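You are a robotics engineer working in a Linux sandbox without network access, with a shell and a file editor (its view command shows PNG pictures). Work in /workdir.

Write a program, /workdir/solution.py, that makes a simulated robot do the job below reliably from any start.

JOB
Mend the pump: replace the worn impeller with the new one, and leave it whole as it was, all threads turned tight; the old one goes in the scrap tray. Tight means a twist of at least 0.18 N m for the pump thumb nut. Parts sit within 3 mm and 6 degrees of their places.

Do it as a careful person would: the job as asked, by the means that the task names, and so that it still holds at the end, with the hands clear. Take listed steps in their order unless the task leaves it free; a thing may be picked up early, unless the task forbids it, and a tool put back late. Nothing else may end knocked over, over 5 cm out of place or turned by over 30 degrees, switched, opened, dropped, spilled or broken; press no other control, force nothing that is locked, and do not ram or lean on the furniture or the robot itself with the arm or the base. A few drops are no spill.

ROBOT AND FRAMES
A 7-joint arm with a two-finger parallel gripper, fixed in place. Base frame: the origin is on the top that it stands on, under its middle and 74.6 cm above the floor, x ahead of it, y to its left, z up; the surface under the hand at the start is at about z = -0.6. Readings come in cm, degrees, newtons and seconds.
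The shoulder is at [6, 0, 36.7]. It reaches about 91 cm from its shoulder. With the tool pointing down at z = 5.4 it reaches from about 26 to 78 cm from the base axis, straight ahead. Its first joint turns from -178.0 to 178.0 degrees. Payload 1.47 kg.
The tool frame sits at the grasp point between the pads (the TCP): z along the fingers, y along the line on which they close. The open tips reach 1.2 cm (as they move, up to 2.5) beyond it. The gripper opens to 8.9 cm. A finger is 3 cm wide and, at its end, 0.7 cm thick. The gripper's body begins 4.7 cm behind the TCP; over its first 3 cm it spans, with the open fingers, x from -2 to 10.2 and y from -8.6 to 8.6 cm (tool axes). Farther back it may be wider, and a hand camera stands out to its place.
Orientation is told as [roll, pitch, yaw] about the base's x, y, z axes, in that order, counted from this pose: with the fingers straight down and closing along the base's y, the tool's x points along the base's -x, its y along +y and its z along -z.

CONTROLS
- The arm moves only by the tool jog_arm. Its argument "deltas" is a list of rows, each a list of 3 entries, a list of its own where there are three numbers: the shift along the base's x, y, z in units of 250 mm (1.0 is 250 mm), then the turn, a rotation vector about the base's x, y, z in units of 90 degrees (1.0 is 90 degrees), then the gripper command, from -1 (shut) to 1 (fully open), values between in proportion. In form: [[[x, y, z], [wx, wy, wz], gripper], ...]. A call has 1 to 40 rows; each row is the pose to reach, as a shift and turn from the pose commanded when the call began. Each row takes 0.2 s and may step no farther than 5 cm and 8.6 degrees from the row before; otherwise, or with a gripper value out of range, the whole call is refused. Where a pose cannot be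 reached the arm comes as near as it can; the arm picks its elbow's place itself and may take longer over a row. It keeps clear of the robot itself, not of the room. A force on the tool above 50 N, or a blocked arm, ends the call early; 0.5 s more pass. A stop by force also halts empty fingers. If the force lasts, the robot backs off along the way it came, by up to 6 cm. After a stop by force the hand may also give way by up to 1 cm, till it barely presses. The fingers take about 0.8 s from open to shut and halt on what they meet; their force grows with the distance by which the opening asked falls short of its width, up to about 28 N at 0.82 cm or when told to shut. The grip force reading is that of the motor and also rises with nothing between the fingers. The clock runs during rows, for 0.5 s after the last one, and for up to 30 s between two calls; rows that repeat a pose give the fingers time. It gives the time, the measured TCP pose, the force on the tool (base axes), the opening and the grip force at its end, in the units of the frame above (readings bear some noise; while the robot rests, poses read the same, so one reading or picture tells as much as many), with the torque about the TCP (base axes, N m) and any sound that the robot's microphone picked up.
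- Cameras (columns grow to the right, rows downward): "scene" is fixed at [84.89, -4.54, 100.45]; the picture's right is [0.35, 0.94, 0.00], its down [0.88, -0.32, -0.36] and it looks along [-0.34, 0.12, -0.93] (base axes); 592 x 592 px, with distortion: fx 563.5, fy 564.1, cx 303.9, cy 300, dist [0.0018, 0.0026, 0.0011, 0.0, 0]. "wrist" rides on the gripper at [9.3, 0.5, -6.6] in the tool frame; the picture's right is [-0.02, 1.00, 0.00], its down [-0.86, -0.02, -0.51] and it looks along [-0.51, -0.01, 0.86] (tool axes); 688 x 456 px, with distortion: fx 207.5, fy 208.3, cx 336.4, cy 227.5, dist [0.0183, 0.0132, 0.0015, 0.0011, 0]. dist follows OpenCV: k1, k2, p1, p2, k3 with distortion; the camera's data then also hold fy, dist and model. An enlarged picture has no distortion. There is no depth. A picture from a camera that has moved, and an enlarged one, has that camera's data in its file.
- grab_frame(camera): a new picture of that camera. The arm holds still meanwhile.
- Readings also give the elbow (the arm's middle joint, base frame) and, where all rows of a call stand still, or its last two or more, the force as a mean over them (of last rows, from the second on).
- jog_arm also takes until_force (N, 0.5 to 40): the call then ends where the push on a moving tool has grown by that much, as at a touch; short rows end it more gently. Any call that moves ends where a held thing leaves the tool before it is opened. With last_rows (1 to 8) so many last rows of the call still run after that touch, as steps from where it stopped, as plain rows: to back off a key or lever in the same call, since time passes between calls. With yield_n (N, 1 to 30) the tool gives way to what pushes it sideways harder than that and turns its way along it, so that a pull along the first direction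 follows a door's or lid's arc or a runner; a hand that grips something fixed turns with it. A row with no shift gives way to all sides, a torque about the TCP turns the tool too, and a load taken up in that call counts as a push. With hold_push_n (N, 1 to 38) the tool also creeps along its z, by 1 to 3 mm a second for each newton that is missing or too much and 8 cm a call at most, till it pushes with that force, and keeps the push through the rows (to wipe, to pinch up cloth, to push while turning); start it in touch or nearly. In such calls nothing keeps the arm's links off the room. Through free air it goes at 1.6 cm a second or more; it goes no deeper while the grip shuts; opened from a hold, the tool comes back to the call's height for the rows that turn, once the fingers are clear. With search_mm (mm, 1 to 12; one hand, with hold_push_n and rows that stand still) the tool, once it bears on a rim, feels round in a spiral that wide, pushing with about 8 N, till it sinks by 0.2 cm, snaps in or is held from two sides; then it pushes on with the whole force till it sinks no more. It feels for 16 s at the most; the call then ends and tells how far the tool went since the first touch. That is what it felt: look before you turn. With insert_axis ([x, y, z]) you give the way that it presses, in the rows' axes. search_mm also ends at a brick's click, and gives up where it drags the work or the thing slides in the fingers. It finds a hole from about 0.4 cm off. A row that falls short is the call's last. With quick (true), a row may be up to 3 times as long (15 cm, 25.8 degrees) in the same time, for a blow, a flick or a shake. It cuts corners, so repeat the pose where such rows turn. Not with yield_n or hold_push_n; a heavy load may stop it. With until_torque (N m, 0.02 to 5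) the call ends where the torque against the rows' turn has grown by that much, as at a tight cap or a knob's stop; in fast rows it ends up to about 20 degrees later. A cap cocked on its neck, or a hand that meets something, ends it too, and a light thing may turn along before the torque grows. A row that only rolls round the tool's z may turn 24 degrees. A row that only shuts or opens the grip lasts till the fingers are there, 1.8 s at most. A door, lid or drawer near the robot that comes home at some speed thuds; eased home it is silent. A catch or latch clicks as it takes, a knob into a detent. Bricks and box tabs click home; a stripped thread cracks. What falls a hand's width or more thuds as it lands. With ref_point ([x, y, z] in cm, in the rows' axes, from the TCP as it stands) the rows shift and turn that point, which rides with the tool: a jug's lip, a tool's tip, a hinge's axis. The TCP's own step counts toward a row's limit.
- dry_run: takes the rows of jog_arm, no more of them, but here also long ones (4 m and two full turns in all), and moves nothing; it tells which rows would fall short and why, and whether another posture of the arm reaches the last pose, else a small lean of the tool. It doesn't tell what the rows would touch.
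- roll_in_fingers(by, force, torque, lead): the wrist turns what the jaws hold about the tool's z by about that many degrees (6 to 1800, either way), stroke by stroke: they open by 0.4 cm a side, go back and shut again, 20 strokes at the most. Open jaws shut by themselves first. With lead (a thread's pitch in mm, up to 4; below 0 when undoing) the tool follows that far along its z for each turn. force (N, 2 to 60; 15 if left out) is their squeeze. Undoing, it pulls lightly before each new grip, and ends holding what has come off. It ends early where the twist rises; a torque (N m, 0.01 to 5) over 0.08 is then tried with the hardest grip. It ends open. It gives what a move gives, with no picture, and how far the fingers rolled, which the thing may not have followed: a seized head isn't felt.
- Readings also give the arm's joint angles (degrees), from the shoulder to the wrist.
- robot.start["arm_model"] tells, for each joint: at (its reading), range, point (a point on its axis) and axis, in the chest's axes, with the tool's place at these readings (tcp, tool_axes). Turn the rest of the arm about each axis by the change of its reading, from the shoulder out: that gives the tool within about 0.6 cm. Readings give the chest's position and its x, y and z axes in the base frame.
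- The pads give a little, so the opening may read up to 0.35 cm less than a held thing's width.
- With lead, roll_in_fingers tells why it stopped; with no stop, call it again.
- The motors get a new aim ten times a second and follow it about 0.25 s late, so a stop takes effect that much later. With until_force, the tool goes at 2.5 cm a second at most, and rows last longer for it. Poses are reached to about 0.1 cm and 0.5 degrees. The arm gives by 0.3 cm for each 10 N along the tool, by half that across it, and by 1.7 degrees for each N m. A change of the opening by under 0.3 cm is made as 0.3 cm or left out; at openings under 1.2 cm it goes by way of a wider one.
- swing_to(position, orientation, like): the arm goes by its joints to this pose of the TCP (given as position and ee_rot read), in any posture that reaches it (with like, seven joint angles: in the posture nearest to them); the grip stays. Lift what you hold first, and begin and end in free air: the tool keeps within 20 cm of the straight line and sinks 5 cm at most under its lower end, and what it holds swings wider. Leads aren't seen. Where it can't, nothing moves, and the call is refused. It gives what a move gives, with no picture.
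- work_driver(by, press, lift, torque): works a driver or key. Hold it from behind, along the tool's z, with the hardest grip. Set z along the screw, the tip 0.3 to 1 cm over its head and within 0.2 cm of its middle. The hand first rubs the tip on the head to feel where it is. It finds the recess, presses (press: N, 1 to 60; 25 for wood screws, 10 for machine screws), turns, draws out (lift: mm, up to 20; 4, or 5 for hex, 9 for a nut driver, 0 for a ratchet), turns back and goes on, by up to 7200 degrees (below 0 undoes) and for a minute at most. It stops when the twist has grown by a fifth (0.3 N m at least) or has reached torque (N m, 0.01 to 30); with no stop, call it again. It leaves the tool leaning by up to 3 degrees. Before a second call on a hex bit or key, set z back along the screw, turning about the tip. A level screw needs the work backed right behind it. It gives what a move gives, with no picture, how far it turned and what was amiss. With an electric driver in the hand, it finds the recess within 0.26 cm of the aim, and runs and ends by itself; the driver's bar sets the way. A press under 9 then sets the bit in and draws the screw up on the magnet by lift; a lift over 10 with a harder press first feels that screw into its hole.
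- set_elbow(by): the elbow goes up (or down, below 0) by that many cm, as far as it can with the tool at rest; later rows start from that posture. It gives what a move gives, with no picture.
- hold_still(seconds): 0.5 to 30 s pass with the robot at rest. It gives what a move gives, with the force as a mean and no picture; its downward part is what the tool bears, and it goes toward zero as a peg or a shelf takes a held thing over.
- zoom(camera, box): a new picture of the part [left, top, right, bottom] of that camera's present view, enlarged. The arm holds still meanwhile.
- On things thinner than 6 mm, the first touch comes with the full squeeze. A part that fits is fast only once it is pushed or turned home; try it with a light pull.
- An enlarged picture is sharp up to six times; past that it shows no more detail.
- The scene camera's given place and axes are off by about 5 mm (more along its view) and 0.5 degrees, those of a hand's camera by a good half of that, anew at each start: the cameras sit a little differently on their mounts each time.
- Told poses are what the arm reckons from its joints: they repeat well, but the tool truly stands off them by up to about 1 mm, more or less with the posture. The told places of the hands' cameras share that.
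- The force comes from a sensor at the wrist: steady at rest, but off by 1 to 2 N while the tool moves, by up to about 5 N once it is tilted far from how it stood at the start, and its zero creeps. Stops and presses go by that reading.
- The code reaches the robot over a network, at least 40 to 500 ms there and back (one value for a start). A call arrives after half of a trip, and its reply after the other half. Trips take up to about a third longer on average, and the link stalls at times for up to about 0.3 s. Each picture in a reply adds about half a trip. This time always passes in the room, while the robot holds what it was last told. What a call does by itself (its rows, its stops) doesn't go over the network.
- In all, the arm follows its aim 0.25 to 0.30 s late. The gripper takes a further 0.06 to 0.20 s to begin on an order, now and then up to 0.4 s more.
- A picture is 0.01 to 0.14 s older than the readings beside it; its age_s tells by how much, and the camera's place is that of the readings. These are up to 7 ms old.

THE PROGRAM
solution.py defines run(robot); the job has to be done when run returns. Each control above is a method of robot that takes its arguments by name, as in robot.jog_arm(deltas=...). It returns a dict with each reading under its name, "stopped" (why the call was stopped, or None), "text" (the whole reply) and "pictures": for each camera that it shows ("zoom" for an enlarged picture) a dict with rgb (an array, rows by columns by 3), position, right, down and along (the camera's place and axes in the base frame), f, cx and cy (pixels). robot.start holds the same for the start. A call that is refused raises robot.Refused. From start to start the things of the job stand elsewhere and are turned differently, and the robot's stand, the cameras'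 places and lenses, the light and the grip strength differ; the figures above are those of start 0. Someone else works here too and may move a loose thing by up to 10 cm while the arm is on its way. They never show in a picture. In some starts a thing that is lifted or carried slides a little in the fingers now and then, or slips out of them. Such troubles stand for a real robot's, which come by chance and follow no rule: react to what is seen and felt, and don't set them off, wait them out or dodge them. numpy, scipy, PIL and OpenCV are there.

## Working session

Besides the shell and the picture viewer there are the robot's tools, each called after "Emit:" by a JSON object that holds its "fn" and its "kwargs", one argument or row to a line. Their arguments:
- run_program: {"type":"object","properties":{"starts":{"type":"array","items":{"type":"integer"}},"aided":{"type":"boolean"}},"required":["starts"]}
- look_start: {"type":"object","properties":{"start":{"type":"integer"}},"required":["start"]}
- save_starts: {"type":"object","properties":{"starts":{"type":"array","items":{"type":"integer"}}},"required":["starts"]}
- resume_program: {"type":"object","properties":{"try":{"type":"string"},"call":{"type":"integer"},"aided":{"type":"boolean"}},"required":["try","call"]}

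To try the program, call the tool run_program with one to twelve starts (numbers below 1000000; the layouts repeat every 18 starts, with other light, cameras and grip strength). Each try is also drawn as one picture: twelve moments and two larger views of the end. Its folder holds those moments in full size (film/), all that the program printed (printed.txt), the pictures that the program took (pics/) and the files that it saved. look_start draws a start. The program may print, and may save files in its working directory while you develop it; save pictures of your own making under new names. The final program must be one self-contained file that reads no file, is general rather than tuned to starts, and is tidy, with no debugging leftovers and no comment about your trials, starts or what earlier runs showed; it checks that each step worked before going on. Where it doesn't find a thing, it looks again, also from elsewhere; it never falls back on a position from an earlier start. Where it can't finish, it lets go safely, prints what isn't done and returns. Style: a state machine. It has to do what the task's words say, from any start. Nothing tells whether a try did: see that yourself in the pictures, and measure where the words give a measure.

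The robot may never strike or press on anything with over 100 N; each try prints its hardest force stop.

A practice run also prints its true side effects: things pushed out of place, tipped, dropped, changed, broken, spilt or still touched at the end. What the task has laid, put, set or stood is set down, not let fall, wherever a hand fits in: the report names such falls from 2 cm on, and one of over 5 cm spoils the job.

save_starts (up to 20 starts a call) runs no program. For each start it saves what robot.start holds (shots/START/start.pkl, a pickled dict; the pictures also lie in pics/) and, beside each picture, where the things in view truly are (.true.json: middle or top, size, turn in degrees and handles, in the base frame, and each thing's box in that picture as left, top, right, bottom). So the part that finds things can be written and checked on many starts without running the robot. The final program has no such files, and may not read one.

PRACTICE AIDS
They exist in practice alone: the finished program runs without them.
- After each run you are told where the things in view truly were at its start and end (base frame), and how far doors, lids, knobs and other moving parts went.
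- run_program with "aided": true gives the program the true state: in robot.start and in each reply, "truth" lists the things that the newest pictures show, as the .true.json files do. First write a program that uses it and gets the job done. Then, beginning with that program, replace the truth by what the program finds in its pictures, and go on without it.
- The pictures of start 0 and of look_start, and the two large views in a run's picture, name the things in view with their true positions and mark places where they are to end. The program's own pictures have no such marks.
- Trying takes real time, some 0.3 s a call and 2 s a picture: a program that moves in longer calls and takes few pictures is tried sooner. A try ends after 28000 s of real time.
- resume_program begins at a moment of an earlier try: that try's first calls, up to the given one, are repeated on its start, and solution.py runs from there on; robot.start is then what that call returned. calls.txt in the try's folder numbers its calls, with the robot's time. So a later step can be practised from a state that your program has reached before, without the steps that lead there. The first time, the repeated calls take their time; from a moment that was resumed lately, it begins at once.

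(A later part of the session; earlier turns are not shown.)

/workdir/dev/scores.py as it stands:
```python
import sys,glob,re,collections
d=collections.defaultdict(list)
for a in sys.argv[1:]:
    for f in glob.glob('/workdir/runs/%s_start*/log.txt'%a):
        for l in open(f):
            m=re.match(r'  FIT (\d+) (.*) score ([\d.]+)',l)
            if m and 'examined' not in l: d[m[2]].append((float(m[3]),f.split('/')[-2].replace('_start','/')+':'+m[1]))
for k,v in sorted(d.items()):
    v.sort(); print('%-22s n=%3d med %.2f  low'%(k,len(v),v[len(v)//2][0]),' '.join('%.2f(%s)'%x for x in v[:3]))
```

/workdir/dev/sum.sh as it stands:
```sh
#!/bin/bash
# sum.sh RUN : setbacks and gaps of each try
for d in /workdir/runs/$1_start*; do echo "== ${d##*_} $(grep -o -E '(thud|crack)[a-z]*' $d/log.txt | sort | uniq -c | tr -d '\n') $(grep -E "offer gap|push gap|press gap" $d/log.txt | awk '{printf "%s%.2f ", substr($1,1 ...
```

Emit:
{"fn": "run_program", "kwargs": {
  "starts": [19,20,24,30,33,35,36,39,41,43,44,49],
  "aided": true
}}

```text
start 19: the program ran to its end; ended at 478 s after 177 calls; force stops 0; side effects: none; picture: runs/025_start19/film.png
truly, at the start (base frame, cm): 
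truly, at the end (base frame, cm): 
17 lines; Not done: the worn impeller is on the pump, not in the scrap tray; the

start 20: the program ran to its end; ended at 309 s after 169 calls; force stops 0; side effects: none; picture: runs/025_start20/film.png
truly, at the start (base frame, cm): drain pump middle [43.6, 19.6, 5.0], turned 13.0 degrees; new impeller middle [23.2, 16.3, 1.6], turned 52.0 degrees; pump cover middle [43.8, 18.8, 12.0], turned 13.0 degrees; pump thumb nut middle [37.2, 17.2, 10.4], turned -89.0 degrees; pump thumb nut middle [50.4, 20.4, 10.3], turned 13.0 degrees; drainer scrap top [69.7, 20.2, 0.2], turned 3.0 degrees; pump leaflet middle [42.8, 56.0, 13.1], turned -1.0 degrees; spare part board middle [23.4, 20.2, 0.2], turned -7.0 degrees
truly, at the end (base frame, cm): drain pump middle [43.6, 19.6, 5.0], turned 13.0 degrees; new impeller middle [23.2, 16.3, 1.6], turned 52.0 degrees; pump cover middle [43.8, 18.8, 12.0], turned 13.0 degrees; pump thumb nut middle [37.2, 17.2, 10.4], turned -89.0 degrees; pump thumb nut middle [50.4, 20.4, 10.3], turned 13.0 degrees; drainer scrap top [69.7, 20.2, 0.2], turned 3.0 degrees; purple t-shirt middle [-4.5, 54.8, 3.0], its own corners (two of the hem, then the upper outer ends) [[-4.1, 48.7, -0.1], [-4.0, 54.1, 0.0], [5.7, 58.1, -0.1], [-11.6, 49.6, -0.1]], the middle of its top edge [-3.1, 63.9, 0.2], 19% lying open
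17 lines; Not done: the worn impeller is on the pump, not in the scrap tray; the

start 24: the program ran to its end; ended at 511 s after 177 calls; force stops 0; side effects: none; picture: runs/025_start24/film.png
truly, at the start (base frame, cm): drain pump middle [38.5, 19.4, 4.6], turned -60.0 degrees; new impeller middle [20.4, 19.0, 1.2], turned 100.0 degrees; lint strainer middle [37.8, 19.0, 9.7], turned -60.0 degrees; pump cover middle [37.8, 19.0, 11.7], turned -60.0 degrees; pump thumb nut middle [34.4, 24.9, 10.0], turned -60.0 degrees; pump thumb nut middle [41.2, 13.1, 10.2], turned -100.0 degrees; drainer scrap top [59.6, 19.2, -0.2], turned 30.0 degrees; pump leaflet middle [31.2, 54.8, 12.6], turned 5.0 degrees; spare part board middle [16.2, 17.0, -0.2], turned 17.0 degrees
truly, at the end (base frame, cm): drain pump middle [38.5, 19.4, 4.6], turned -60.0 degrees; new impeller middle [20.4, 19.0, 1.2], turned 100.0 degrees; lint strainer middle [37.8, 19.0, 9.7], turned -60.0 degrees; pump cover middle [37.8, 19.0, 11.7], turned -60.0 degrees; pump thumb nut middle [34.4, 24.9, 10.0], turned -60.0 degrees; pump thumb nut middle [41.2, 13.1, 10.2], turned -100.0 degrees; drainer scrap top [59.6, 19.2, -0.2], turned 30.0 degrees; scrap tray middle [59.6, 19.2, 0.9], turned 30.0 degrees; spare part board middle [16.2, 17.0, -0.2], turned 17.0 degrees; pump leaflet middle [31.2, 54.8, 12.6], turned 5.0 degrees
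17 lines; Not done: the worn impeller is on the pump, not in the scrap tray; the

start 30: the program ran to its end; ended at 462 s after 177 calls; force stops 0; side effects: none; picture: runs/025_start30/film.png
truly, at the start (base frame, cm): drain pump middle [44.8, 4.5, 4.4], turned 32.0 degrees; new impeller middle [20.4, 7.8, 1.0], turned -123.0 degrees; lint strainer middle [45.2, 3.8, 9.6], turned 32.0 degrees; pump cover middle [45.2, 3.8, 11.6], turned 32.0 degrees; pump thumb nut middle [39.3, 0.1, 9.9], turned 32.0 degrees; pump thumb nut middle [51.1, 7.4, 9.9], turned 32.0 degrees; drainer scrap top [69.5, 8.9, -0.5], turned -36.0 degrees; scrap tray middle [69.5, 8.9, 0.6], turned -36.0 degrees; spare part board middle [20.9, 10.9, -0.5], turned -20.0 degrees
truly, at the end (base frame, cm): drain pump middle [44.8, 4.5, 4.4], turned 32.0 degrees; new impeller middle [20.4, 7.8, 1.0], turned -123.0 degrees; lint strainer middle [45.2, 3.8, 9.6], turned 32.0 degrees; pump cover middle [45.2, 3.8, 11.6], turned 32.0 degrees; pump thumb nut middle [39.3, 0.1, 9.9], turned 32.0 degrees; pump thumb nut middle [51.1, 7.4, 9.9], turned 32.0 degrees; drainer scrap top [69.5, 8.9, -0.5], turned -36.0 degrees; scrap tray middle [69.5, 8.9, 0.6], turned -36.0 degrees; spare part board middle [20.9, 10.9, -0.5], turned -20.0 degrees
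17 lines; Not done: the worn impeller is on the pump, not in the scrap tray; the

start 33: the program ran to its end; ended at 505 s after 177 calls; force stops 0; side effects: none; picture: runs/025_start33/film.png
truly, at the start (base frame, cm): drain pump middle [51.0, 31.8, 5.1], turned 15.0 degrees; new impeller middle [28.4, 27.5, 1.6], turned 135.0 degrees; lint strainer middle [51.2, 31.0, 10.3], turned 15.0 degrees; pump cover middle [51.2, 31.0, 12.4], turned 15.0 degrees; pump thumb nut middle [44.5, 29.2, 10.8], turned 13.0 degrees; pump thumb nut middle [58.0, 32.7, 10.6], turned 15.0 degrees; drainer scrap top [73.8, 24.0, 0.1], turned -34.0 degrees; spare part board middle [28.7, 23.4, 0.1], turned 3.0 degrees
truly, at the end (base frame, cm): drain pump middle [51.0, 31.8, 5.1], turned 15.0 degrees; new impeller middle [28.4, 27.5, 1.6], turned 135.0 degrees; lint strainer middle [51.2, 31.0, 10.3], turned 15.0 degrees; pump cover middle [51.2, 31.0, 12.4], turned 15.0 degrees; pump thumb nut middle [44.5, 29.2, 10.8], turned 13.0 degrees; pump thumb nut middle [58.0, 32.7, 10.6], turned 15.0 degrees; drainer scrap top [73.8, 24.0, 0.1], turned -34.0 degrees; pump leaflet middle [49.0, 58.8, 13.0], turned 0.0 degrees; scrap tray middle [73.8, 24.0, 1.2], turned -34.0 degrees; spare part board middle [28.7, 23.4, 0.1], turned 3.0 degrees
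17 lines; Not done: the worn impeller is on the pump, not in the scrap tray; the

start 35: the program ran to its end; ended at 1155 s after 515 calls; force stops 0; side effects: none; picture: runs/025_start35/film.png
truly, at the start (base frame, cm): drain pump middle [44.7, 18.1, 4.8], turned 38.0 degrees; new impeller middle [29.2, 11.4, 1.5], turned -22.0 degrees; lint strainer middle [45.2, 17.5, 9.7], turned 38.0 degrees; pump cover middle [45.2, 17.5, 11.7], turned 38.0 degrees; pump thumb nut middle [40.0, 13.4, 10.1], turned -172.0 degrees; pump thumb nut middle [50.4, 21.6, 10.1], turned 119.0 degrees; drainer scrap top [67.7, 18.1, 0.1], turned 14.0 degrees; spare part board middle [25.5, 12.7, 0.1], turned 9.0 degrees; pump leaflet middle [49.3, 55.1, 13.0], turned -2.0 degrees
truly, at the end (base frame, cm): drain pump middle [44.6, 18.1, 4.8], turned 38.0 degrees; lint strainer middle [45.1, 17.6, 9.7], turned 38.0 degrees; pump cover middle [45.1, 17.6, 11.7], turned 38.0 degrees; pump thumb nut middle [39.8, 13.4, 10.0], turned 117.0 degrees; pump thumb nut middle [50.2, 21.6, 10.0], turned -141.0 degrees; worn impeller middle [67.9, 18.4, 1.1], turned 31.0 degrees; drainer scrap top [67.7, 18.1, 0.1], turned 14.0 degrees; spare part board middle [25.5, 12.7, 0.1], turned 9.0 degrees; scrap tray middle [67.7, 18.1, 1.2], turned 14.0 degrees
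2 lines; The pump is mended and the worn impeller lies in the scrap tray.

start 36: the program ran to its end; ended at 486 s after 177 calls; force stops 0; side effects: none; picture: runs/025_start36/film.png
truly, at the start (base frame, cm): drain pump middle [45.0, 10.6, 4.6], turned -68.0 degrees; new impeller middle [31.9, 21.7, 1.0], turned -60.0 degrees; lint strainer middle [44.3, 10.3, 9.7], turned -68.0 degrees; pump cover middle [44.3, 10.3, 11.7], turned -68.0 degrees; pump thumb nut middle [41.7, 16.6, 10.1], turned -13.0 degrees; pump thumb nut middle [46.9, 4.1, 10.1], turned 61.0 degrees; drainer scrap top [75.7, 10.9, -0.2], turned 22.0 degrees; spare part board middle [29.0, 15.9, -0.2], turned -4.0 degrees; pump leaflet middle [48.0, 51.5, 12.7], turned -4.0 degrees
truly, at the end (base frame, cm): drain pump middle [45.0, 10.6, 4.6], turned -68.0 degrees; new impeller middle [31.9, 21.7, 1.0], turned -60.0 degrees; lint strainer middle [44.3, 10.3, 9.7], turned -68.0 degrees; pump cover middle [44.3, 10.3, 11.7], turned -68.0 degrees; pump thumb nut middle [41.7, 16.6, 10.1], turned -13.0 degrees; pump thumb nut middle [46.9, 4.1, 10.1], turned 61.0 degrees; drainer scrap top [75.7, 10.9, -0.2], turned 22.0 degrees; spare part board middle [29.0, 15.9, -0.2], turned -4.0 degrees; scrap tray middle [75.7, 10.9, 0.9], turned 22.0 degrees; pump leaflet middle [48.0, 51.5, 12.7], turned -4.0 degrees
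17 lines; Not done: the worn impeller is on the pump, not in the scrap tray; the

start 39: the program ran to its end; ended at 1023 s after 523 calls; force stops 0; side effects: none; picture: runs/025_start39/film.png
truly, at the start (base frame, cm): drain pump middle [51.5, 30.2, 4.3], turned 130.0 degrees; new impeller middle [73.4, 21.2, 1.0], turned -105.0 degrees; lint strainer middle [52.1, 30.7, 9.2], turned 130.0 degrees; pump cover middle [52.1, 30.7, 11.1], turned 130.0 degrees; pump thumb nut middle [56.3, 25.7, 9.6], turned -130.0 degrees; pump thumb nut middle [47.8, 35.7, 9.5], turned 1.0 degrees; drainer scrap top [31.3, 31.2, -0.4], turned 152.0 degrees; pump leaflet middle [52.7, -8.8, 12.5], turned 174.0 degrees
truly, at the end (base frame, cm): drain pump middle [51.3, 30.0, 4.3], turned 130.0 degrees; lint strainer middle [52.0, 30.5, 9.2], turned 130.0 degrees; pump cover middle [51.9, 30.5, 11.1], turned 130.0 degrees; pump thumb nut middle [56.1, 25.5, 9.4], turned 0.0 degrees; pump thumb nut middle [47.6, 35.5, 9.4], turned 12.0 degrees; worn impeller middle [31.3, 31.2, 0.7], turned 134.0 degrees; drainer scrap top [31.3, 31.2, -0.4], turned 152.0 degrees; scrap tray middle [31.3, 31.2, 0.7], turned 152.0 degrees; spare part board middle [72.5, 23.6, -0.4], turned 175.0 degrees; pump leaflet middle [52.7, -8.8, 12.5], turned 174.0 degrees
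1 lines; The pump is mended and the worn impeller lies in the scrap tray.

start 41: the program ran to its end; ended at 514 s after 177 calls; force stops 0; side effects: none; picture: runs/025_start41/film.png
truly, at the start (base frame, cm): drain pump middle [42.0, 19.6, 4.7], turned -51.0 degrees; new impeller middle [18.9, 15.8, 1.4], turned -77.0 degrees; lint strainer middle [41.3, 19.1, 9.7], turned -51.0 degrees; pump cover middle [41.3, 19.1, 11.7], turned -51.0 degrees; pump thumb nut middle [37.1, 24.4, 10.1], turned -178.0 degrees; pump thumb nut middle [45.6, 13.9, 10.2], turned 145.0 degrees; drainer scrap top [65.2, 10.5, -0.1], turned -20.0 degrees; spare part board middle [18.1, 12.3, -0.1], turned -10.0 degrees; pump leaflet middle [43.6, 49.3, 12.8], turned -6.0 degrees
truly, at the end (base frame, cm): drain pump middle [42.0, 19.6, 4.7], turned -51.0 degrees; new impeller middle [18.9, 15.8, 1.4], turned -77.0 degrees; lint strainer middle [41.3, 19.1, 9.7], turned -51.0 degrees; pump cover middle [41.3, 19.1, 11.7], turned -51.0 degrees; pump thumb nut middle [37.1, 24.4, 10.1], turned -178.0 degrees; pump thumb nut middle [45.6, 13.9, 10.2], turned 145.0 degrees; drainer scrap top [65.2, 10.5, -0.1], turned -20.0 degrees; pump leaflet middle [43.6, 49.3, 12.8], turned -6.0 degrees; scrap tray middle [65.2, 10.5, 1.0], turned -20.0 degrees; spare part board middle [18.1, 12.3, -0.1], turned -10.0 degrees
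17 lines; Not done: the worn impeller is on the pump, not in the scrap tray; the

start 43: the program ran to its end; ended at 554 s after 177 calls; force stops 0; side effects: none; picture: runs/025_start43/film.png
truly, at the start (base frame, cm): drain pump middle [52.5, 13.7, 4.7], turned -12.0 degrees; new impeller middle [24.7, 14.8, 1.4], turned 117.0 degrees; lint strainer middle [52.3, 12.9, 9.7], turned -12.0 degrees; pump cover middle [52.3, 12.9, 11.7], turned -12.0 degrees; pump thumb nut middle [45.8, 14.3, 10.1], turned -5.0 degrees; pump thumb nut middle [58.9, 11.5, 10.1], turned 27.0 degrees; drainer scrap top [76.4, 20.9, 0.0], turned -3.0 degrees; spare part board middle [24.2, 16.1, 0.0], turned 35.0 degrees
truly, at the end (base frame, cm): drain pump middle [52.5, 13.7, 4.7], turned -12.0 degrees; lint strainer middle [52.3, 12.9, 9.7], turned -12.0 degrees; pump cover middle [52.3, 12.9, 11.7], turned -12.0 degrees; pump thumb nut middle [45.8, 14.3, 10.1], turned -5.0 degrees; pump thumb nut middle [58.9, 11.5, 10.1], turned 27.0 degrees; drainer scrap top [76.4, 20.9, 0.0], turned -3.0 degrees; scrap tray middle [76.4, 20.9, 1.1], turned -3.0 degrees; spare part board middle [24.2, 16.1, 0.0], turned 35.0 degrees
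17 lines; Not done: the worn impeller is on the pump, not in the scrap tray; the

start 44: the program ran to its end; ended at 952 s after 514 calls; force stops 0; side effects: none; picture: runs/025_start44/film.png
truly, at the start (base frame, cm): drain pump middle [45.2, -27.8, 5.2], turned -37.0 degrees; new impeller middle [27.2, -10.9, 1.7], turned -109.0 degrees; lint strainer middle [44.7, -28.4, 10.2], turned -37.0 degrees; pump cover middle [44.7, -28.4, 12.2], turned -37.0 degrees; pump thumb nut middle [39.3, -24.3, 10.7], turned 60.0 degrees; pump thumb nut middle [50.1, -32.5, 10.5], turned -37.0 degrees; drainer scrap top [55.8, -50.8, 0.3], turned -32.0 degrees; spare part board middle [22.6, -9.5, 0.3], turned -55.0 degrees
truly, at the end (base frame, cm): drain pump middle [44.9, -27.8, 5.2], turned -37.0 degrees; lint strainer middle [44.5, -28.5, 10.2], turned -37.0 degrees; pump cover middle [44.5, -28.4, 12.2], turned -37.0 degrees; pump thumb nut middle [39.0, -24.3, 10.5], turned 50.0 degrees; pump thumb nut middle [49.9, -32.5, 10.5], turned 118.0 degrees; worn impeller middle [54.9, -49.8, 1.4], turned -45.0 degrees; drainer scrap top [55.8, -50.8, 0.3], turned -32.0 degrees; spare part board middle [22.6, -9.5, 0.3], turned -55.0 degrees; pump leaflet middle [67.1, -6.7, 13.2], turned -52.0 degrees; scrap tray middle [55.8, -50.8, 1.4], turned -32.0 degrees
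2 lines; The pump is mended and the worn impeller lies in the scrap tray.

start 49: the program ran to its end; ended at 529 s after 177 calls; force stops 0; side effects: none; picture: runs/025_start49/film.png
truly, at the start (base frame, cm): drain pump middle [44.8, 29.2, 4.4], turned -27.0 degrees; new impeller middle [22.7, 20.5, 1.1], turned -44.0 degrees; lint strainer middle [44.5, 28.5, 9.4], turned -27.0 degrees; pump cover middle [44.5, 28.5, 11.4], turned -27.0 degrees; pump thumb nut middle [38.5, 31.5, 9.8], turned -33.0 degrees; pump thumb nut middle [50.4, 25.5, 9.8], turned 30.0 degrees; drainer scrap top [70.0, 20.0, -0.3], turned 2.0 degrees; pump leaflet middle [42.0, 58.3, 12.6], turned -1.0 degrees; spare part board middle [22.2, 23.7, -0.3], turned 24.0 degrees; scrap tray middle [70.0, 20.0, 0.8], turned 2.0 degrees
truly, at the end (base frame, cm): drain pump middle [44.8, 29.2, 4.4], turned -27.0 degrees; new impeller middle [22.7, 20.5, 1.1], turned -44.0 degrees; lint strainer middle [44.5, 28.5, 9.4], turned -27.0 degrees; pump cover middle [44.5, 28.5, 11.4], turned -27.0 degrees; pump thumb nut middle [38.5, 31.5, 9.8], turned -33.0 degrees; pump thumb nut middle [50.4, 25.5, 9.8], turned 30.0 degrees; drainer scrap top [70.0, 20.0, -0.3], turned 2.0 degrees; pump leaflet middle [42.0, 58.3, 12.6], turned -1.0 degrees; spare part board middle [22.2, 23.7, -0.3], turned 24.0 degrees; scrap tray middle [70.0, 20.0, 0.8], turned 2.0 degrees
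17 lines; Not done: the worn impeller is on the pump, not in the scrap tray; the
```

```bash
cd /workdir; dev/sum.sh 025; python3 dev/scores.py 025 | grep -v " free "
```

```text
== start19   tw 
16 thumb nut in measure: the pump is not where it was seen.
1 n impeller is on the pump, not in the scrap tray; the new impeller is not located and not fitted anew; 
== start20   tw 
1 thumb nut in measure: the pump is not where it was seen.
1 thumb nut in survey: it found no way there; nothing moved.
1 thumb nut in measure: the pump is not where it was seen.
1 thumb nut in survey: it found no way there; nothing moved.
1 thumb nut in measure: the pump is not where it was seen.
1 thumb nut in survey: it found no way there; nothing moved.
1 thumb nut in measure: the pump is not where it was seen.
1 thumb nut in survey: it found no way there; nothing moved.
1 thumb nut in measure: the pump is not where it was seen.
1 thumb nut in survey: it found no way there; nothing moved.
1 thumb nut in measure: the pump is not where it was seen.
1 thumb nut in survey: it found no way there; nothing moved.
1 thumb nut in measure: the pump is not where it was seen.
1 thumb nut in survey: it found no way there; nothing moved.
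1 thumb nut in measure: the pump is not where it was seen.
1 thumb nut in survey: it found no way there; nothing moved.
1 n impeller is on the pump, not in the scrap tray; the new impeller is not located and not fitted anew; 
== start24   tw 
16 thumb nut in measure: the pump is not where it was seen.
1 n impeller is on the pump, not in the scrap tray; the new impeller is not located and not fitted anew; 
== start30   tw 
16 thumb nut in measure: the pump is not where it was seen.
1 n impeller is on the pump, not in the scrap tray; the new impeller is not located and not fitted anew; 
== start33   tw 
16 thumb nut in measure: the pump is not where it was seen.
1 n impeller is on the pump, not in the scrap tray; the new impeller is not located and not fitted anew; 
== start35  of2.69 pu-0.18 of0.10 pu-0.01 pr-0.09 of-0.04 of-0.03 of0.40 of0.48  tw 0.33/7 0.34/6 
1 thumb nut in offer: it slipped out of the fingers.
== start36   tw 
16 thumb nut in measure: the pump is not where it was seen.
1 n impeller is on the pump, not in the scrap tray; the new impeller is not located and not fitted anew; 
== start39  of2.47 pu-0.19 of0.17 pu0.17 pr-0.07 of-0.02 of-0.01 of0.49 of0.57  tw 0.32/4 0.31/8 
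== start41   tw 
16 thumb nut in measure: the pump is not where it was seen.
1 n impeller is on the pump, not in the scrap tray; the new impeller is not located and not fitted anew; 
== start43   tw 
16 thumb nut in measure: the pump is not where it was seen.
1 n impeller is on the pump, not in the scrap tray; the new impeller is not located and not fitted anew; 
== start44  of2.78 pu-0.20 of0.18 pu0.17 pr-0.04 of-0.01 of0.01 of0.58 of0.55  tw 0.34/2 0.31/5 
1 thumb nut in measure: the arm does not reach that far.
== start49   tw 
16 thumb nut in measure: the pump is not where it was seen.
1 n impeller is on the pump, not in the scrap tray; the new impeller is not located and not fitted anew; 
cover held             n=  6 med 0.85  low 0.81(025/39:387) 0.82(025/44:378) 0.84(025/44:375)
cover lying            n=  6 med 0.90  low 0.84(025/35:346) 0.85(025/44:371) 0.88(025/39:380)
cover seated           n=  6 med 0.80  low 0.77(025/44:166) 0.78(025/44:387) 0.80(025/35:362)
new impeller held      n=  6 med 0.89  low 0.84(025/44:278) 0.84(025/44:281) 0.87(025/35:262)
new impeller lying     n=  3 med 0.92  low 0.91(025/35:256) 0.92(025/39:291) 0.93(025/44:274)
new impeller seated    n=  3 med 0.86  low 0.79(025/44:307) 0.86(025/39:318) 0.91(025/35:288)
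pump                   n=161 med 0.00  low 0.00(025/19:11) 0.00(025/19:110) 0.00(025/19:121)
pump near              n= 54 med 0.78  low 0.52(025/35:450) 0.53(025/44:457) 0.57(025/35:401)
shaft cap held         n=  6 med 0.99  low 0.96(025/35:296) 0.96(025/44:316) 0.98(025/39:326)
shaft cap lying        n=  6 med 0.99  low 0.94(025/44:223) 0.97(025/44:312) 0.98(025/35:198)
shaft cap seated       n=  6 med 1.00  low 0.98(025/35:180) 0.98(025/39:188) 1.00(025/35:322)
strainer held          n=  6 med 0.94  low 0.92(025/39:367) 0.92(025/44:358) 0.93(025/44:355)
strainer lying         n=  6 med 0.92  low 0.80(025/44:200) 0.83(025/35:174) 0.89(025/35:326)
strainer seated        n=  6 med 0.87  low 0.74(025/39:376) 0.81(025/44:367) 0.84(025/39:168)
thumb nut held         n= 13 med 0.98  low 0.92(025/44:458) 0.93(025/44:398) 0.95(025/35:402)
thumb nut lying        n= 13 med 0.95  low 0.83(025/39:81) 0.86(025/44:85) 0.88(025/35:75)
thumb nut seated       n= 12 med 0.97  low 0.91(025/44:91) 0.92(025/35:23) 0.93(025/35:81)
tray                   n=  5 med 0.75  low 0.64(025/35:17) 0.65(025/35:511) 0.75(025/39:519)
tray near              n=  5 med 0.83  low 0.59(025/35:222) 0.81(025/35:225) 0.83(025/44:246)
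worn impeller lying    n=  6 med 0.88  low 0.70(025/44:511) 0.87(025/44:254) 0.88(025/39:236)
worn impeller seated   n=  3 med 0.85  low 0.78(025/44:229) 0.85(025/39:211) 0.86(025/35:204)
```

```bash
cd /workdir && wc -l src/*.py && cat src/00_head.py src/10_vision.py
```

```text
   23 src/00_head.py
   41 src/05_shapes.py
  497 src/10_vision.py
  305 src/20_arm.py
  244 src/25_bench.py
  615 src/30_job.py
 1725 total
"""Replaces the worn impeller of the drain pump.

Things are found by fitting their outlines to the edges in the pictures. The class Job is the
state machine. Lengths are in cm, angles in degrees, forces in N and torques in N m.
"""
import copy
import itertools
from collections import Counter, namedtuple
from contextlib import suppress
from types import SimpleNamespace

import cv2
import numpy as np
from numpy.lib.stride_tricks import sliding_window_view
from scipy.optimize import least_squares
from scipy.spatial.transform import Rotation

# The share of a thing's edges that the pictures have to show
HINT = 0.29   # to be worth a closer look,
SEEN = 0.42   # for a big thing, which nothing else is like,
FOUND = 0.52  # for a part,
SURE = 0.62   # and to leave no doubt about how it lies.
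PIXEL_MIDDLE = 0.5

# ---------------------------------------------------------------- geometry

UP = np.array([0.0, 0.0, 1.0])


def wrap(angle, period=360.0):
    return (angle + period / 2) % period - period / 2


def turn(vector):
    """Rotation matrix of a rotation vector in degrees."""
    return Rotation.from_rotvec(vector, degrees=True).as_matrix()


def heading(angle):
    angle = np.radians(angle)
    return np.array([np.cos(angle), np.sin(angle), 0 * angle]).T


def azimuth(vector):
    return np.degrees(np.arctan2(vector[1], vector[0]))


def at_height(point, z):
    return np.array([point[0], point[1], z], float)


def apart(a, b):
    """Distance as seen from above."""
    return np.linalg.norm(np.asarray(a)[..., :2] - np.asarray(b)[..., :2], axis=-1)


def unit(vectors):
    return vectors / np.maximum(np.linalg.norm(vectors, axis=-1, keepdims=True), 1e-9)


class Pose:
    """Place, turn and size of a thing; score is the share of its edges that were seen."""

    def __init__(self, at, rot=np.eye(3), size=1.0, score=0.0):
        self.at, self.rot, self.size, self.score = np.array(at, float), rot, size, score

    def world(self, points):
        return self.at + self.size * np.asarray(points, float) @ self.rot.T

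    def local(self, points):
        return (points - self.at) @ self.rot / self.size

    def carry(self, inner):
        """The pose of something that is given in this pose's frame."""
        return Pose(self.world(inner.at), self.rot @ inner.rot, self.size * inner.size)

    def relative(self, outer):
        return Pose(self.local(outer.at), self.rot.T @ outer.rot, outer.size / self.size)

    def shifted(self, shift):
        return Pose(self.at + shift, self.rot, self.size)

    @property
    def yaw(self):
        return azimuth(self.rot[:, 0])

    @property
    def tilt(self):
        return np.degrees(np.arccos(np.clip(self.rot[2, 2], -1, 1)))


# ---------------------------------------------------------------- shapes

class Solid:
    """An upright prism. Its edges that show: t(op), b(ottom), s(ide), h(ole)."""

    def __init__(self, low, high, at, edges):
        self.low, self.high, self.at, self.edges = low, high, at_height(at, 0), edges

    def placed(self, x, z):
        solid = copy.copy(self)
        solid.low, solid.high, solid.at = self.low + z, self.high + z, self.at + [x, 0, 0]
        return solid

    def gap(self, x, y, z):
        return np.maximum(self.level_gap(x - self.at[0], y - self.at[1]), np.maximum(self.low - z, z - self.high))

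    def contours(self, eye):
        """The edges that depend on where the eye is, as points, outward normals and tangents."""
        return ()


class Drum(Solid):
    """A cylinder, or with a bore a tube."""

    def __init__(self, radius, low, high, bore=0.0, at=(0, 0), edges="tbsh"):
        super().__init__(low, high, at, edges)
        self.radius, self.bore = radius, bore

    def level_gap(self, x, y):
        distance = np.sqrt(x * x + y * y)
        return np.maximum(distance - self.radius, self.bore - distance) if self.bore else distance - self.radius

    def outlines(self):
        for radius, sign in ((self.radius, 1), (self.bore, -1)):
            if radius and (sign > 0 or "h" in self.edges):
                out = heading(np.linspace(0, 360, int(14 + 12 * radius), endpoint=False))
                yield self.at + radius * out, sign * out

    def grazes(self, eye):
        """The direction of the eye, and the angle from there to where its rays graze the side."""
        return azimuth(eye - self.at), np.degrees(np.arccos(self.radius / max(apart(eye, self.at), self.radius)))

    def contours(self, eye):
        facing, graze = self.grazes(eye)
        if "s" in self.edges and graze > 45:
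            heights = np.arange(self.low + 0.12, self.high - 0.05, 0.12 * max(self.radius, 1))[:, None]
            for out in (heading(facing + graze), heading(facing - graze)):
                yield self.at + self.radius * out + heights * UP, out + 0 * heights, UP + 0 * heights


class Dome(Drum):
    """The rounded top of a drum."""

    def __init__(self, radius, low, high):
        super().__init__(radius, low, high, edges="")
        self.fillet = high - low

    def gap(self, x, y, z):
        beyond = np.maximum(self.level_gap(x - self.at[0], y - self.at[1]) + self.fillet, 0)
        return np.maximum(np.sqrt(beyond ** 2 + (z - self.low) ** 2) - self.fillet, self.low - z)

    def contours(self, eye):
        facing, graze = self.grazes(eye)
        out = heading(facing + np.linspace(graze, 360 * (eye[2] > self.low) - graze, int(36 - graze / 5)))
        centres = self.at + (self.radius - self.fillet) * out + self.low * UP
        normals = unit(abs(eye[2] - self.low) * out + abs(((eye - centres) * out).sum(axis=1, keepdims=True)) * UP)
        yield centres + self.fillet * normals, normals, np.cross(UP, out)


class Slab(Solid):
    """A level plate, or with a wall thickness a frame with rounded corners."""

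    def __init__(self, half_x, half_y, low, high, wall=None, yaw=0.0, at=(0, 0), edges="tb"):
        super().__init__(low, high, at, edges)
        self.half, self.wall, self.yaw = np.array([half_x, half_y]), wall, yaw

    def level_gap(self, x, y):
        cos, sin, _ = heading(self.yaw)
        gap = np.maximum(abs(cos * x + sin * y) - self.half[0], abs(cos * y - sin * x) - self.half[1])
        return np.maximum(gap, -gap - self.wall) if self.wall else gap

    def outlines(self):
        for inset, sign in ((0, 1), (self.wall, -1))[:1 + ("h" in self.edges)]:
            half = self.half - inset
            for side in range(4):
                out, along = heading(self.yaw + 90 * side), heading(self.yaw + 90 * side + 90)
                length = half[1 - side % 2] - (1.0 if self.wall else 0.3)
                steps = np.linspace(-length, length, int(2 + 3 * length) * int(length > 0))[:, None]
                yield self.at + half[side % 2] * out + steps * along, sign * out + 0 * steps


class Shape:
    """A union of drums and slabs that knows which of its edges an eye can see."""

    RAY_STEPS = np.concatenate([np.geomspace(0.05, 1, 10), np.arange(1.25, 12, 0.3)])

    def __init__(self, *solids):
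        self.solids, self.rims = solids, []
        for solid in solids:
            for name, z, inward in (("t", solid.high, -UP), ("b", solid.low, UP)):
                for points, out in solid.outlines() if name in solid.edges else ():
                    points = points + z * UP
                    beside, beyond, across = (self.gap(points + 0.02 * way) >= 0
                                              for way in (out + inward, -out - inward, out - inward))
                    bare = beside & (beyond == across)
                    self.rims.append((points[bare], out[bare], np.cross(UP, out[bare])))
        self.corners = np.concatenate([points + z * UP for solid in solids
                                       for points, _ in solid.outlines() for z in (solid.low, solid.high)])
        self.height, self.radius = self.corners[:, 2].max(), apart(self.corners, (0, 0)).max()
        self.middle = UP * self.height / 2

    def gap(self, points):
        """About how far the points are from the shape; below zero inside it."""
        x, y, z = np.moveaxis(points, -1, 0).copy()
        return np.min([solid.gap(x, y, z) for solid in self.solids], axis=0)

    def edges(self, pose, view):
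        """Points and tangents, in the base frame, of the edges that the view shows."""
        eye = pose.local(view.origin)
        contours = [contour for solid in self.solids for contour in solid.contours(eye)]
        points, out, tangents = (np.concatenate(part) for part in zip(*self.rims, *contours))
        steps = self.RAY_STEPS[self.RAY_STEPS < self.height + 2 * self.radius, None]
        rays = (points + 0.02 * out)[:, None] + unit(eye - points)[:, None] * steps
        seen = (self.gap(rays) >= 0).all(axis=1) & ~view.hides(pose.world(points))
        return pose.world(points[seen]), tangents[seen] @ pose.rot.T

    def resting(self, point, rot, size):
        """The pose, turned so, with the middle over the point and the lowest corner at its height."""
        pose = Pose(np.zeros(3), rot, size)
        return pose.shifted(point - at_height(pose.world(self.middle), pose.world(self.corners)[:, 2].min()))


#SHAPES

# ---------------------------------------------------------------- vision

class View:
    """A picture with its camera. mount corrects the camera: a shift and a turn in its own axes."""

    def __init__(self, picture, mount=None, tool=None, opening=0.0):
        self.focal = np.array([picture["f"], picture.get("fy", picture["f"])], float)
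        self.centre = np.array([picture["cx"], picture["cy"]], float) - PIXEL_MIDDLE
        rgb = np.ascontiguousarray(picture["rgb"])
        if picture.get("dist") is not None:
            matrix = np.diag([*self.focal, 1.0])
            matrix[:2, 2] = self.centre
            rgb = cv2.undistort(rgb, matrix, np.array(picture["dist"], float))
        self.rgb = rgb.astype(np.float32)
        self.tone = cv2.GaussianBlur(np.log(self.rgb + 25), (0, 0), 0.8)
        self.extent = np.array(rgb.shape[1::-1])
        self.told = (np.array(picture["position"], float),
                     np.array([picture[k] for k in ("right", "down", "along")], float))
        self.tool, self.opening, self.screens = tool, opening, []
        self.correct(np.zeros(6) if mount is None else mount)

    def correct(self, mount):
        origin, axes = self.told
        self.mount = mount
        self.origin, self.axes = origin + mount[:3] @ axes, turn(mount[3:]) @ axes

    def project(self, points):
        seen = (points - self.origin) @ self.axes.T
        return self.centre + self.focal * seen[..., :2] / np.maximum(seen[..., 2:], 0.5)

    def pixels_per_cm(self, point):
        return self.focal[0] / max((point - self.origin) @ self.axes[2], 3.0)

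    def shows(self, pixels, margin=3):
        return ((pixels > margin) & (pixels < self.extent - 1 - margin)).all(axis=-1)

    def hides(self, points):
        """Which points lie behind the fingers."""
        if self.tool is None:
            return np.zeros(len(points), bool)
        eye, seen = self.tool.local(self.origin), self.tool.local(points)
        shares = np.clip((np.linspace(-1.7, 1.7, 9) - eye[0]) / np.minimum(seen[:, :1] - eye[0], -1e-3), 0, 1)
        x, y, z = np.moveaxis(eye + shares[..., None] * (seen - eye)[:, None], -1, 0)
        back, out = tip_length(self.opening) + 0.1 - z, abs(y) - self.opening / 2
        return ((back > 0) & (abs(x) < 1.71) & (out > -0.06) & (out < 0.9 + 0.45 * back)).any(axis=1)

    def screen_heights(self, points):
        """The height at which the ray through each point first meets one of the screens (shape and pose)."""
        heights = np.full(points.shape[:-1], -50.0)
        for shape, pose in self.screens:
            ranges = np.linalg.norm(pose.world(shape.middle) - self.origin) + np.arange(-9, 9, 0.2)[:, None]
            rays = self.origin + unit(points - self.origin)[..., None, :] * ranges
            inside = shape.gap(pose.local(rays) * [0.97, 0.97, 1]) < 0
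            heights = np.where(inside, rays[..., 2], heights[..., None]).max(axis=-1)
        return heights


def sample(image, pixels):
    pixels = pixels.astype(np.float32)
    return cv2.remap(image, pixels[..., 0], pixels[..., 1], cv2.INTER_LINEAR,
                     borderMode=cv2.BORDER_REPLICATE)


def level_grid(middle, reach, step):
    ticks = step * np.arange(-int(reach / step), int(reach / step) + 1)
    x, y = np.meshgrid(ticks, ticks)
    return middle + np.dstack([x, y, 0 * x])


class Plan:
    """The directions of a picture's edges, whatever their contrast, laid on a level grid."""

    def __init__(self, view, middle, reach, step):
        self.view, self.middle, self.step = view, middle, step
        pixels = view.project(level_grid(middle, reach, step))
        smooth = cv2.GaussianBlur(view.tone, (0, 0), 0.4 * step * view.pixels_per_cm(middle))
        plan = cv2.GaussianBlur(sample(smooth, pixels), (0, 0), 0.6)
        slope = (cv2.Scharr(plan, -1, 1, 0) + 1j * cv2.Scharr(plan, -1, 0, 1)) / 32
        power = (abs(slope) ** 2).mean(axis=2)
        floor = 0.5 * cv2.GaussianBlur(power, (0, 0), 2.5) + 0.012 ** 2
        self.field = ((slope ** 2).mean(axis=2) / (power + floor) * view.shows(pixels)).astype(np.complex64)
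        self.screened = cv2.resize(view.screen_heights(level_grid(middle, reach, reach / 40.5)), self.field.shape,
                                   interpolation=cv2.INTER_NEAREST_EXACT)

    def cells(self, points):
        eye = self.view.origin
        flat = eye + (points - eye) * (eye[2] - self.middle[2]) / np.maximum(eye[2] - points[:, 2:], 1.0)
        return (flat - self.middle)[:, :2] / self.step + len(self.field) // 2

    def votes(self, shape, pose, half):
        """For each edge point its direction and, for shifts of up to half cells, its support and whether it shows."""
        points, tangents = shape.edges(pose, self.view)
        cells = self.cells(points)
        ways = -(unit(self.cells(points + 0.05 * tangents) - cells) @ [1, -1j]).astype(np.complex64) ** 2
        u, v = np.clip(np.rint(cells).astype(int) - half, 0, len(self.field) - 2 * half - 1).T
        field, shown = (sliding_window_view(layer, (2 * half + 1,) * 2)[v, u]
                        for layer in (self.field, self.screened < pose.world(shape.middle)[2]))
        return ways, (field * ways[:, None, None]).real * shown, shown


def agreement(plans, shape, pose, half):
    """How well the shifted shape's edges agree with the pictures. Edges that all run one way count little."""
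    ways, support, shown = map(np.concatenate, zip(*(plan.votes(shape, pose, half) for plan in plans)))
    total, *one_sided = np.tensordot([abs(ways), ways.real, ways.imag], support, 1)
    return (total - 0.6 * np.hypot(*one_sided)) / np.maximum(shown.sum(axis=0), max(0.4 * len(ways), 20))


def search(views, shape, guesses, reach, step, count=1):
    """Slides each guessed pose sideways by up to reach and gives the best matches that differ."""
    middle = guesses[0].world(shape.middle)
    plans = [Plan(view, middle, reach + 1.3 * shape.radius + 0.6 * shape.height + 3, step) for view in views]
    tiles = int(np.ceil(reach / max(0.14 * (views[0].origin[2] - middle[2]), 2.0)))
    half = int(np.ceil((int(reach / step) + 0.5) / tiles - 0.5))
    offsets = (np.arange(tiles) - (tiles - 1) / 2) * (2 * half + 1) * step
    found, best = [], []
    for guess, dx, dy in itertools.product(guesses, offsets, offsets):
        pose = guess.shifted([dx, dy, 0])
        scores = agreement(plans, shape, pose, half)
        for _ in range(min(count, 2)):
            v, u = np.unravel_index(scores.argmax(), scores.shape)
            found.append(pose.shifted([(u - half) * step, (v - half) * step, 0]))
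            found[-1].score = float(scores[v, u])
            cv2.circle(scores, (int(u), int(v)), int(1.5 / step), -1.0, -1)
    for pose in sorted(found, key=lambda p: -p.score):
        if len(best) < count and all(apart(pose.at, other.at) > 1.5 or pose.relative(other).tilt > 35 for other in best):
            best.append(pose)
    return best


def match_edges(view, shape, pose, window):
    """Pairs the shape's edge points with edges of the picture that lie within window (cm)."""
    points, tangents = shape.edges(pose, view)
    inside = view.shows(view.project(points), 6) & (view.screen_heights(points) < points[:, 2] + 0.3)
    points, tangents = points[inside], tangents[inside]
    if not len(points):
        return None
    pixels = view.project(points)
    along = unit(view.project(points + 0.05 * tangents) - pixels)
    across = along[:, ::-1] * [1, -1]
    density = view.pixels_per_cm(points.mean(axis=0))
    width = max(window * density, 1.8)
    offsets = np.arange(-np.ceil(width) - 2, np.ceil(width) + 2.1, 0.5)
    line = pixels[:, None] + across[:, None] * offsets[:, None]
    spread = np.clip(0.035 * density, 0.5, 2.5)
    behind, here, ahead = (sample(view.tone, line + k * spread * along[:, None]) for k in (-1, 0, 1))
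    profile = (behind + here + ahead) / 3
    slope = np.sqrt(((profile[:, 4:] - profile[:, :-4]) ** 2).mean(axis=2)) / 2
    skew = np.sqrt(((ahead - behind)[:, 3:-3] ** 2).mean(axis=2)) / (2 * spread)
    left, mid, right, offsets = slope[:, :-2], slope[:, 1:-1], slope[:, 2:], offsets[3:-3]
    peak = (mid >= left) & (mid > right) & (mid > 0.014) & (skew < 0.5 * mid + 0.004)
    merit = peak * np.sqrt(np.minimum(mid, 0.1)) * np.exp(-(offsets / width) ** 2)
    pick = np.arange(len(points)), merit.argmax(axis=1)
    bend = np.minimum(left[pick] - 2 * mid[pick] + right[pick], -1e-6)
    shift = offsets[pick[1]] + 0.25 * (left[pick] - right[pick]) / bend
    good = merit[pick] > 0
    return SimpleNamespace(
        view=view, points=pose.local(points[good]), across=across[good], tried=len(points),
        pixels=(pixels + shift[:, None] * across)[good], noise=max(0.5, 0.014 * density),
        weight=np.sqrt(np.minimum(mid[pick][good] / 0.05, 1)))


def misfit(match, pose):
    error = match.view.project(pose.world(match.points)) - match.pixels
    return (error * match.across).sum(axis=1) / match.noise


def hits(match, pose):
    """The weight of the edges that fit, with the picture shifted by as much as the camera may be off."""
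    shifts = level_grid(np.zeros(3), 4, 1).reshape(-1, 3)[:, :2]
    return ((abs(misfit(match, pose) + shifts @ match.across.T) < 2) @ match.weight).max()


def slack(xy=0.0, z=0.0, tilt=0.0, yaw=0.0, size=0.0, mount=(0.0, 0.0)):
    """How far each unknown of a fit is expected to be off; zero holds it fixed."""
    return np.array([xy, xy, z, tilt, tilt, yaw, size] + [mount[0]] * 3 + [mount[1]] * 3)


def solve(matches, shape, guess, freedom, start=None):
    """Least squares on matched edges. Gives the pose and the values of the unknowns."""
    free = freedom > 0

    def apply(values):
        change = np.zeros(len(freedom))
        change[free] = values * freedom[free]
        for match in matches if free[7] else ():
            match.view.correct(change[7:])
        rot, size = guess.rot @ turn(change[3:6]), guess.size * (1 + change[6])
        return Pose(guess.world(shape.middle) + change[:3] - size * rot @ shape.middle, rot, size)

    def residuals(values):
        pose = apply(values)
        errors = np.concatenate([misfit(match, pose) for match in matches])
        softened = np.sign(errors) * 2 * np.sqrt(np.log1p(errors ** 2 / 4))
        return np.concatenate([softened * np.concatenate([m.weight for m in matches]), values])

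    values = least_squares(residuals, np.zeros(free.sum()) if start is None else start,
                           method="lm", max_nfev=300, xtol=1e-4, ftol=1e-5).x
    return apply(values), values


def refine(views, shape, guess, freedom, windows=(0.2, 0.1, 0.05)):
    """Fits the shape to the edges of the pictures, in ever narrower windows."""
    pose, values = guess, None
    for window in windows:
        matches = [m for m in (match_edges(view, shape, pose, window) for view in views) if m]
        if sum(len(m.points) for m in matches) < 8:
            return guess.shifted(0)
        pose, values = solve(matches, shape, guess, freedom, values)
    pose.score = sum(hits(m, pose) for m in matches) / max(sum(m.tried for m in matches) + 16 * (len(views) - 1), 16)
    return pose


def spot(views, shape, guesses, reach, freedom, count=1):
    """Search and fit in one: the matches within reach of the guesses, the best first."""
    step = max(0.07, np.sqrt(reach) / 23, 1 / views[0].pixels_per_cm(guesses[0].at))
    fits = []
    for rough in search(views, shape, guesses, reach, step, count):
        fit = refine(views, shape, rough, freedom, np.geomspace(2 * step, 0.05, 4))
        fit.score = (fit.score + min(1.3 * rough.score, 1)) / 2 if count > 1 else fit.score
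        fits.append(fit)
    return sorted(fits, key=lambda pose: -pose.score)


def best_of(poses):
    return max(poses, key=lambda pose: pose.score)


def spun(pose, angles):
    """The pose turned about its own axis by each of the angles."""
    return [Pose(pose.at, pose.rot @ turn(UP * angle), pose.size) for angle in angles]


def tilted(tilts, spacing):
    """Turns that tip an upright thing by each of the tilts to all sides, about spacing apart."""
    counts = [max(round(360 * np.sin(np.radians(tilt)) / spacing), 1) for tilt in tilts]
    return [turn(UP * 360 * k / count) @ turn([0, tilt, 0]) for tilt, count in zip(tilts, counts) for k in range(count)]


def calibrate(views, guess):
    """Finds the shut pump's pose and size together with the error of the hand camera's mount."""
    matches = []
    guesses = [pose.shifted(UP * z) for pose in spun(guess, (-2, 0, 2)) for z in (-1.6, -0.8, 0, 0.8, 1.6)]
    for view in views:
        rough = search([view], SHUT_PUMP, guesses, 5.0, 0.1)[0]
        pose = refine([view], SHUT_PUMP, rough, slack(xy=0.5, z=1, tilt=0.5, yaw=3), (0.3, 0.2, 0.1, 0.05))
        if pose.score > SEEN:
            matches.append(match_edges(view, SHUT_PUMP, pose, 0.05))
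            matches[-1].noise *= 5
    if len(matches) < len(views):
        return guess.shifted(0), views[0].mount
    freedom = slack(xy=2, z=0.4, yaw=3, size=0.05, mount=(0.3, 0.4))
    pose, _ = solve(matches, SHUT_PUMP, guess, freedom)
    pose = refine(views, SHUT_PUMP_BUT_NUTS, pose, freedom, (0.1, 0.05, 0.04))
    return pose, views[0].mount


class TableMap:
    """How far each place around the pump is from anything that is not bare table top."""

    STEP, REACH = 0.25, 56

    def __init__(self, view, pump, known):
        """known lists the place and radius of each thing whose height is known."""
        self.middle = pump.at
        grid = level_grid(pump.at, self.REACH, self.STEP)
        pixels = view.project(grid)
        plan = sample(cv2.medianBlur(view.rgb.astype(np.uint8), 5), pixels)
        tone = cv2.GaussianBlur(np.log(plan.astype(np.float32) + 12), (0, 0), 1.0)
        hue = np.diff(tone, axis=2) * [1.5, 1.0]
        distance = apart(grid, pump.at)
        around = (distance > 11) & (distance < 22) & view.shows(pixels)
        strange = np.linalg.norm(hue - np.median(hue[around], axis=0), axis=2) > 0.3
        steps = np.sqrt(sum(np.gradient(np.dstack([0.4 * tone, hue]), axis=k) ** 2 for k in (0, 1)).sum(axis=2))
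        taken = (strange | (steps > 0.06) | ~view.shows(pixels)).astype(np.uint8)
        _, patches, sizes, _ = cv2.connectedComponentsWithStats(taken)
        taken[sizes[patches, cv2.CC_STAT_AREA] < 40] = 0
        _, regions = cv2.connectedComponents(1 - cv2.dilate(taken, np.ones((3, 3), np.uint8)))
        share = np.bincount(regions[around], minlength=regions.max() + 1) / around.sum()
        bare = ((regions > 0) & (share[regions] > 0.08)).astype(np.uint8)
        bare = cv2.morphologyEx(bare, cv2.MORPH_CLOSE, np.ones((7, 7), np.uint8))
        familiar = bare | np.any([apart(grid, at) < radius for at, radius in known], axis=0)
        whole = cv2.fillConvexPoly(np.zeros_like(bare), cv2.convexHull(cv2.findNonZero(familiar)), 1)
        self.maps = [cv2.distanceTransform(mask, cv2.DIST_L2, 5) * self.STEP for mask in (bare, familiar, whole)]

    def room(self, points, layer=0):
        cells = (points[..., :2] - self.middle[:2] + self.REACH) / self.STEP
        return sample(self.maps[layer], cells.reshape(1, -1, 2)).reshape(points.shape[:-1])

    def headroom(self, points):
        """How far the points are, as seen from above, from things of unknown height."""
        return self.room(points, layer=1)

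    def inland(self, points):
        """How far the points are from the table's edge."""
        return self.room(points, layer=2)
```

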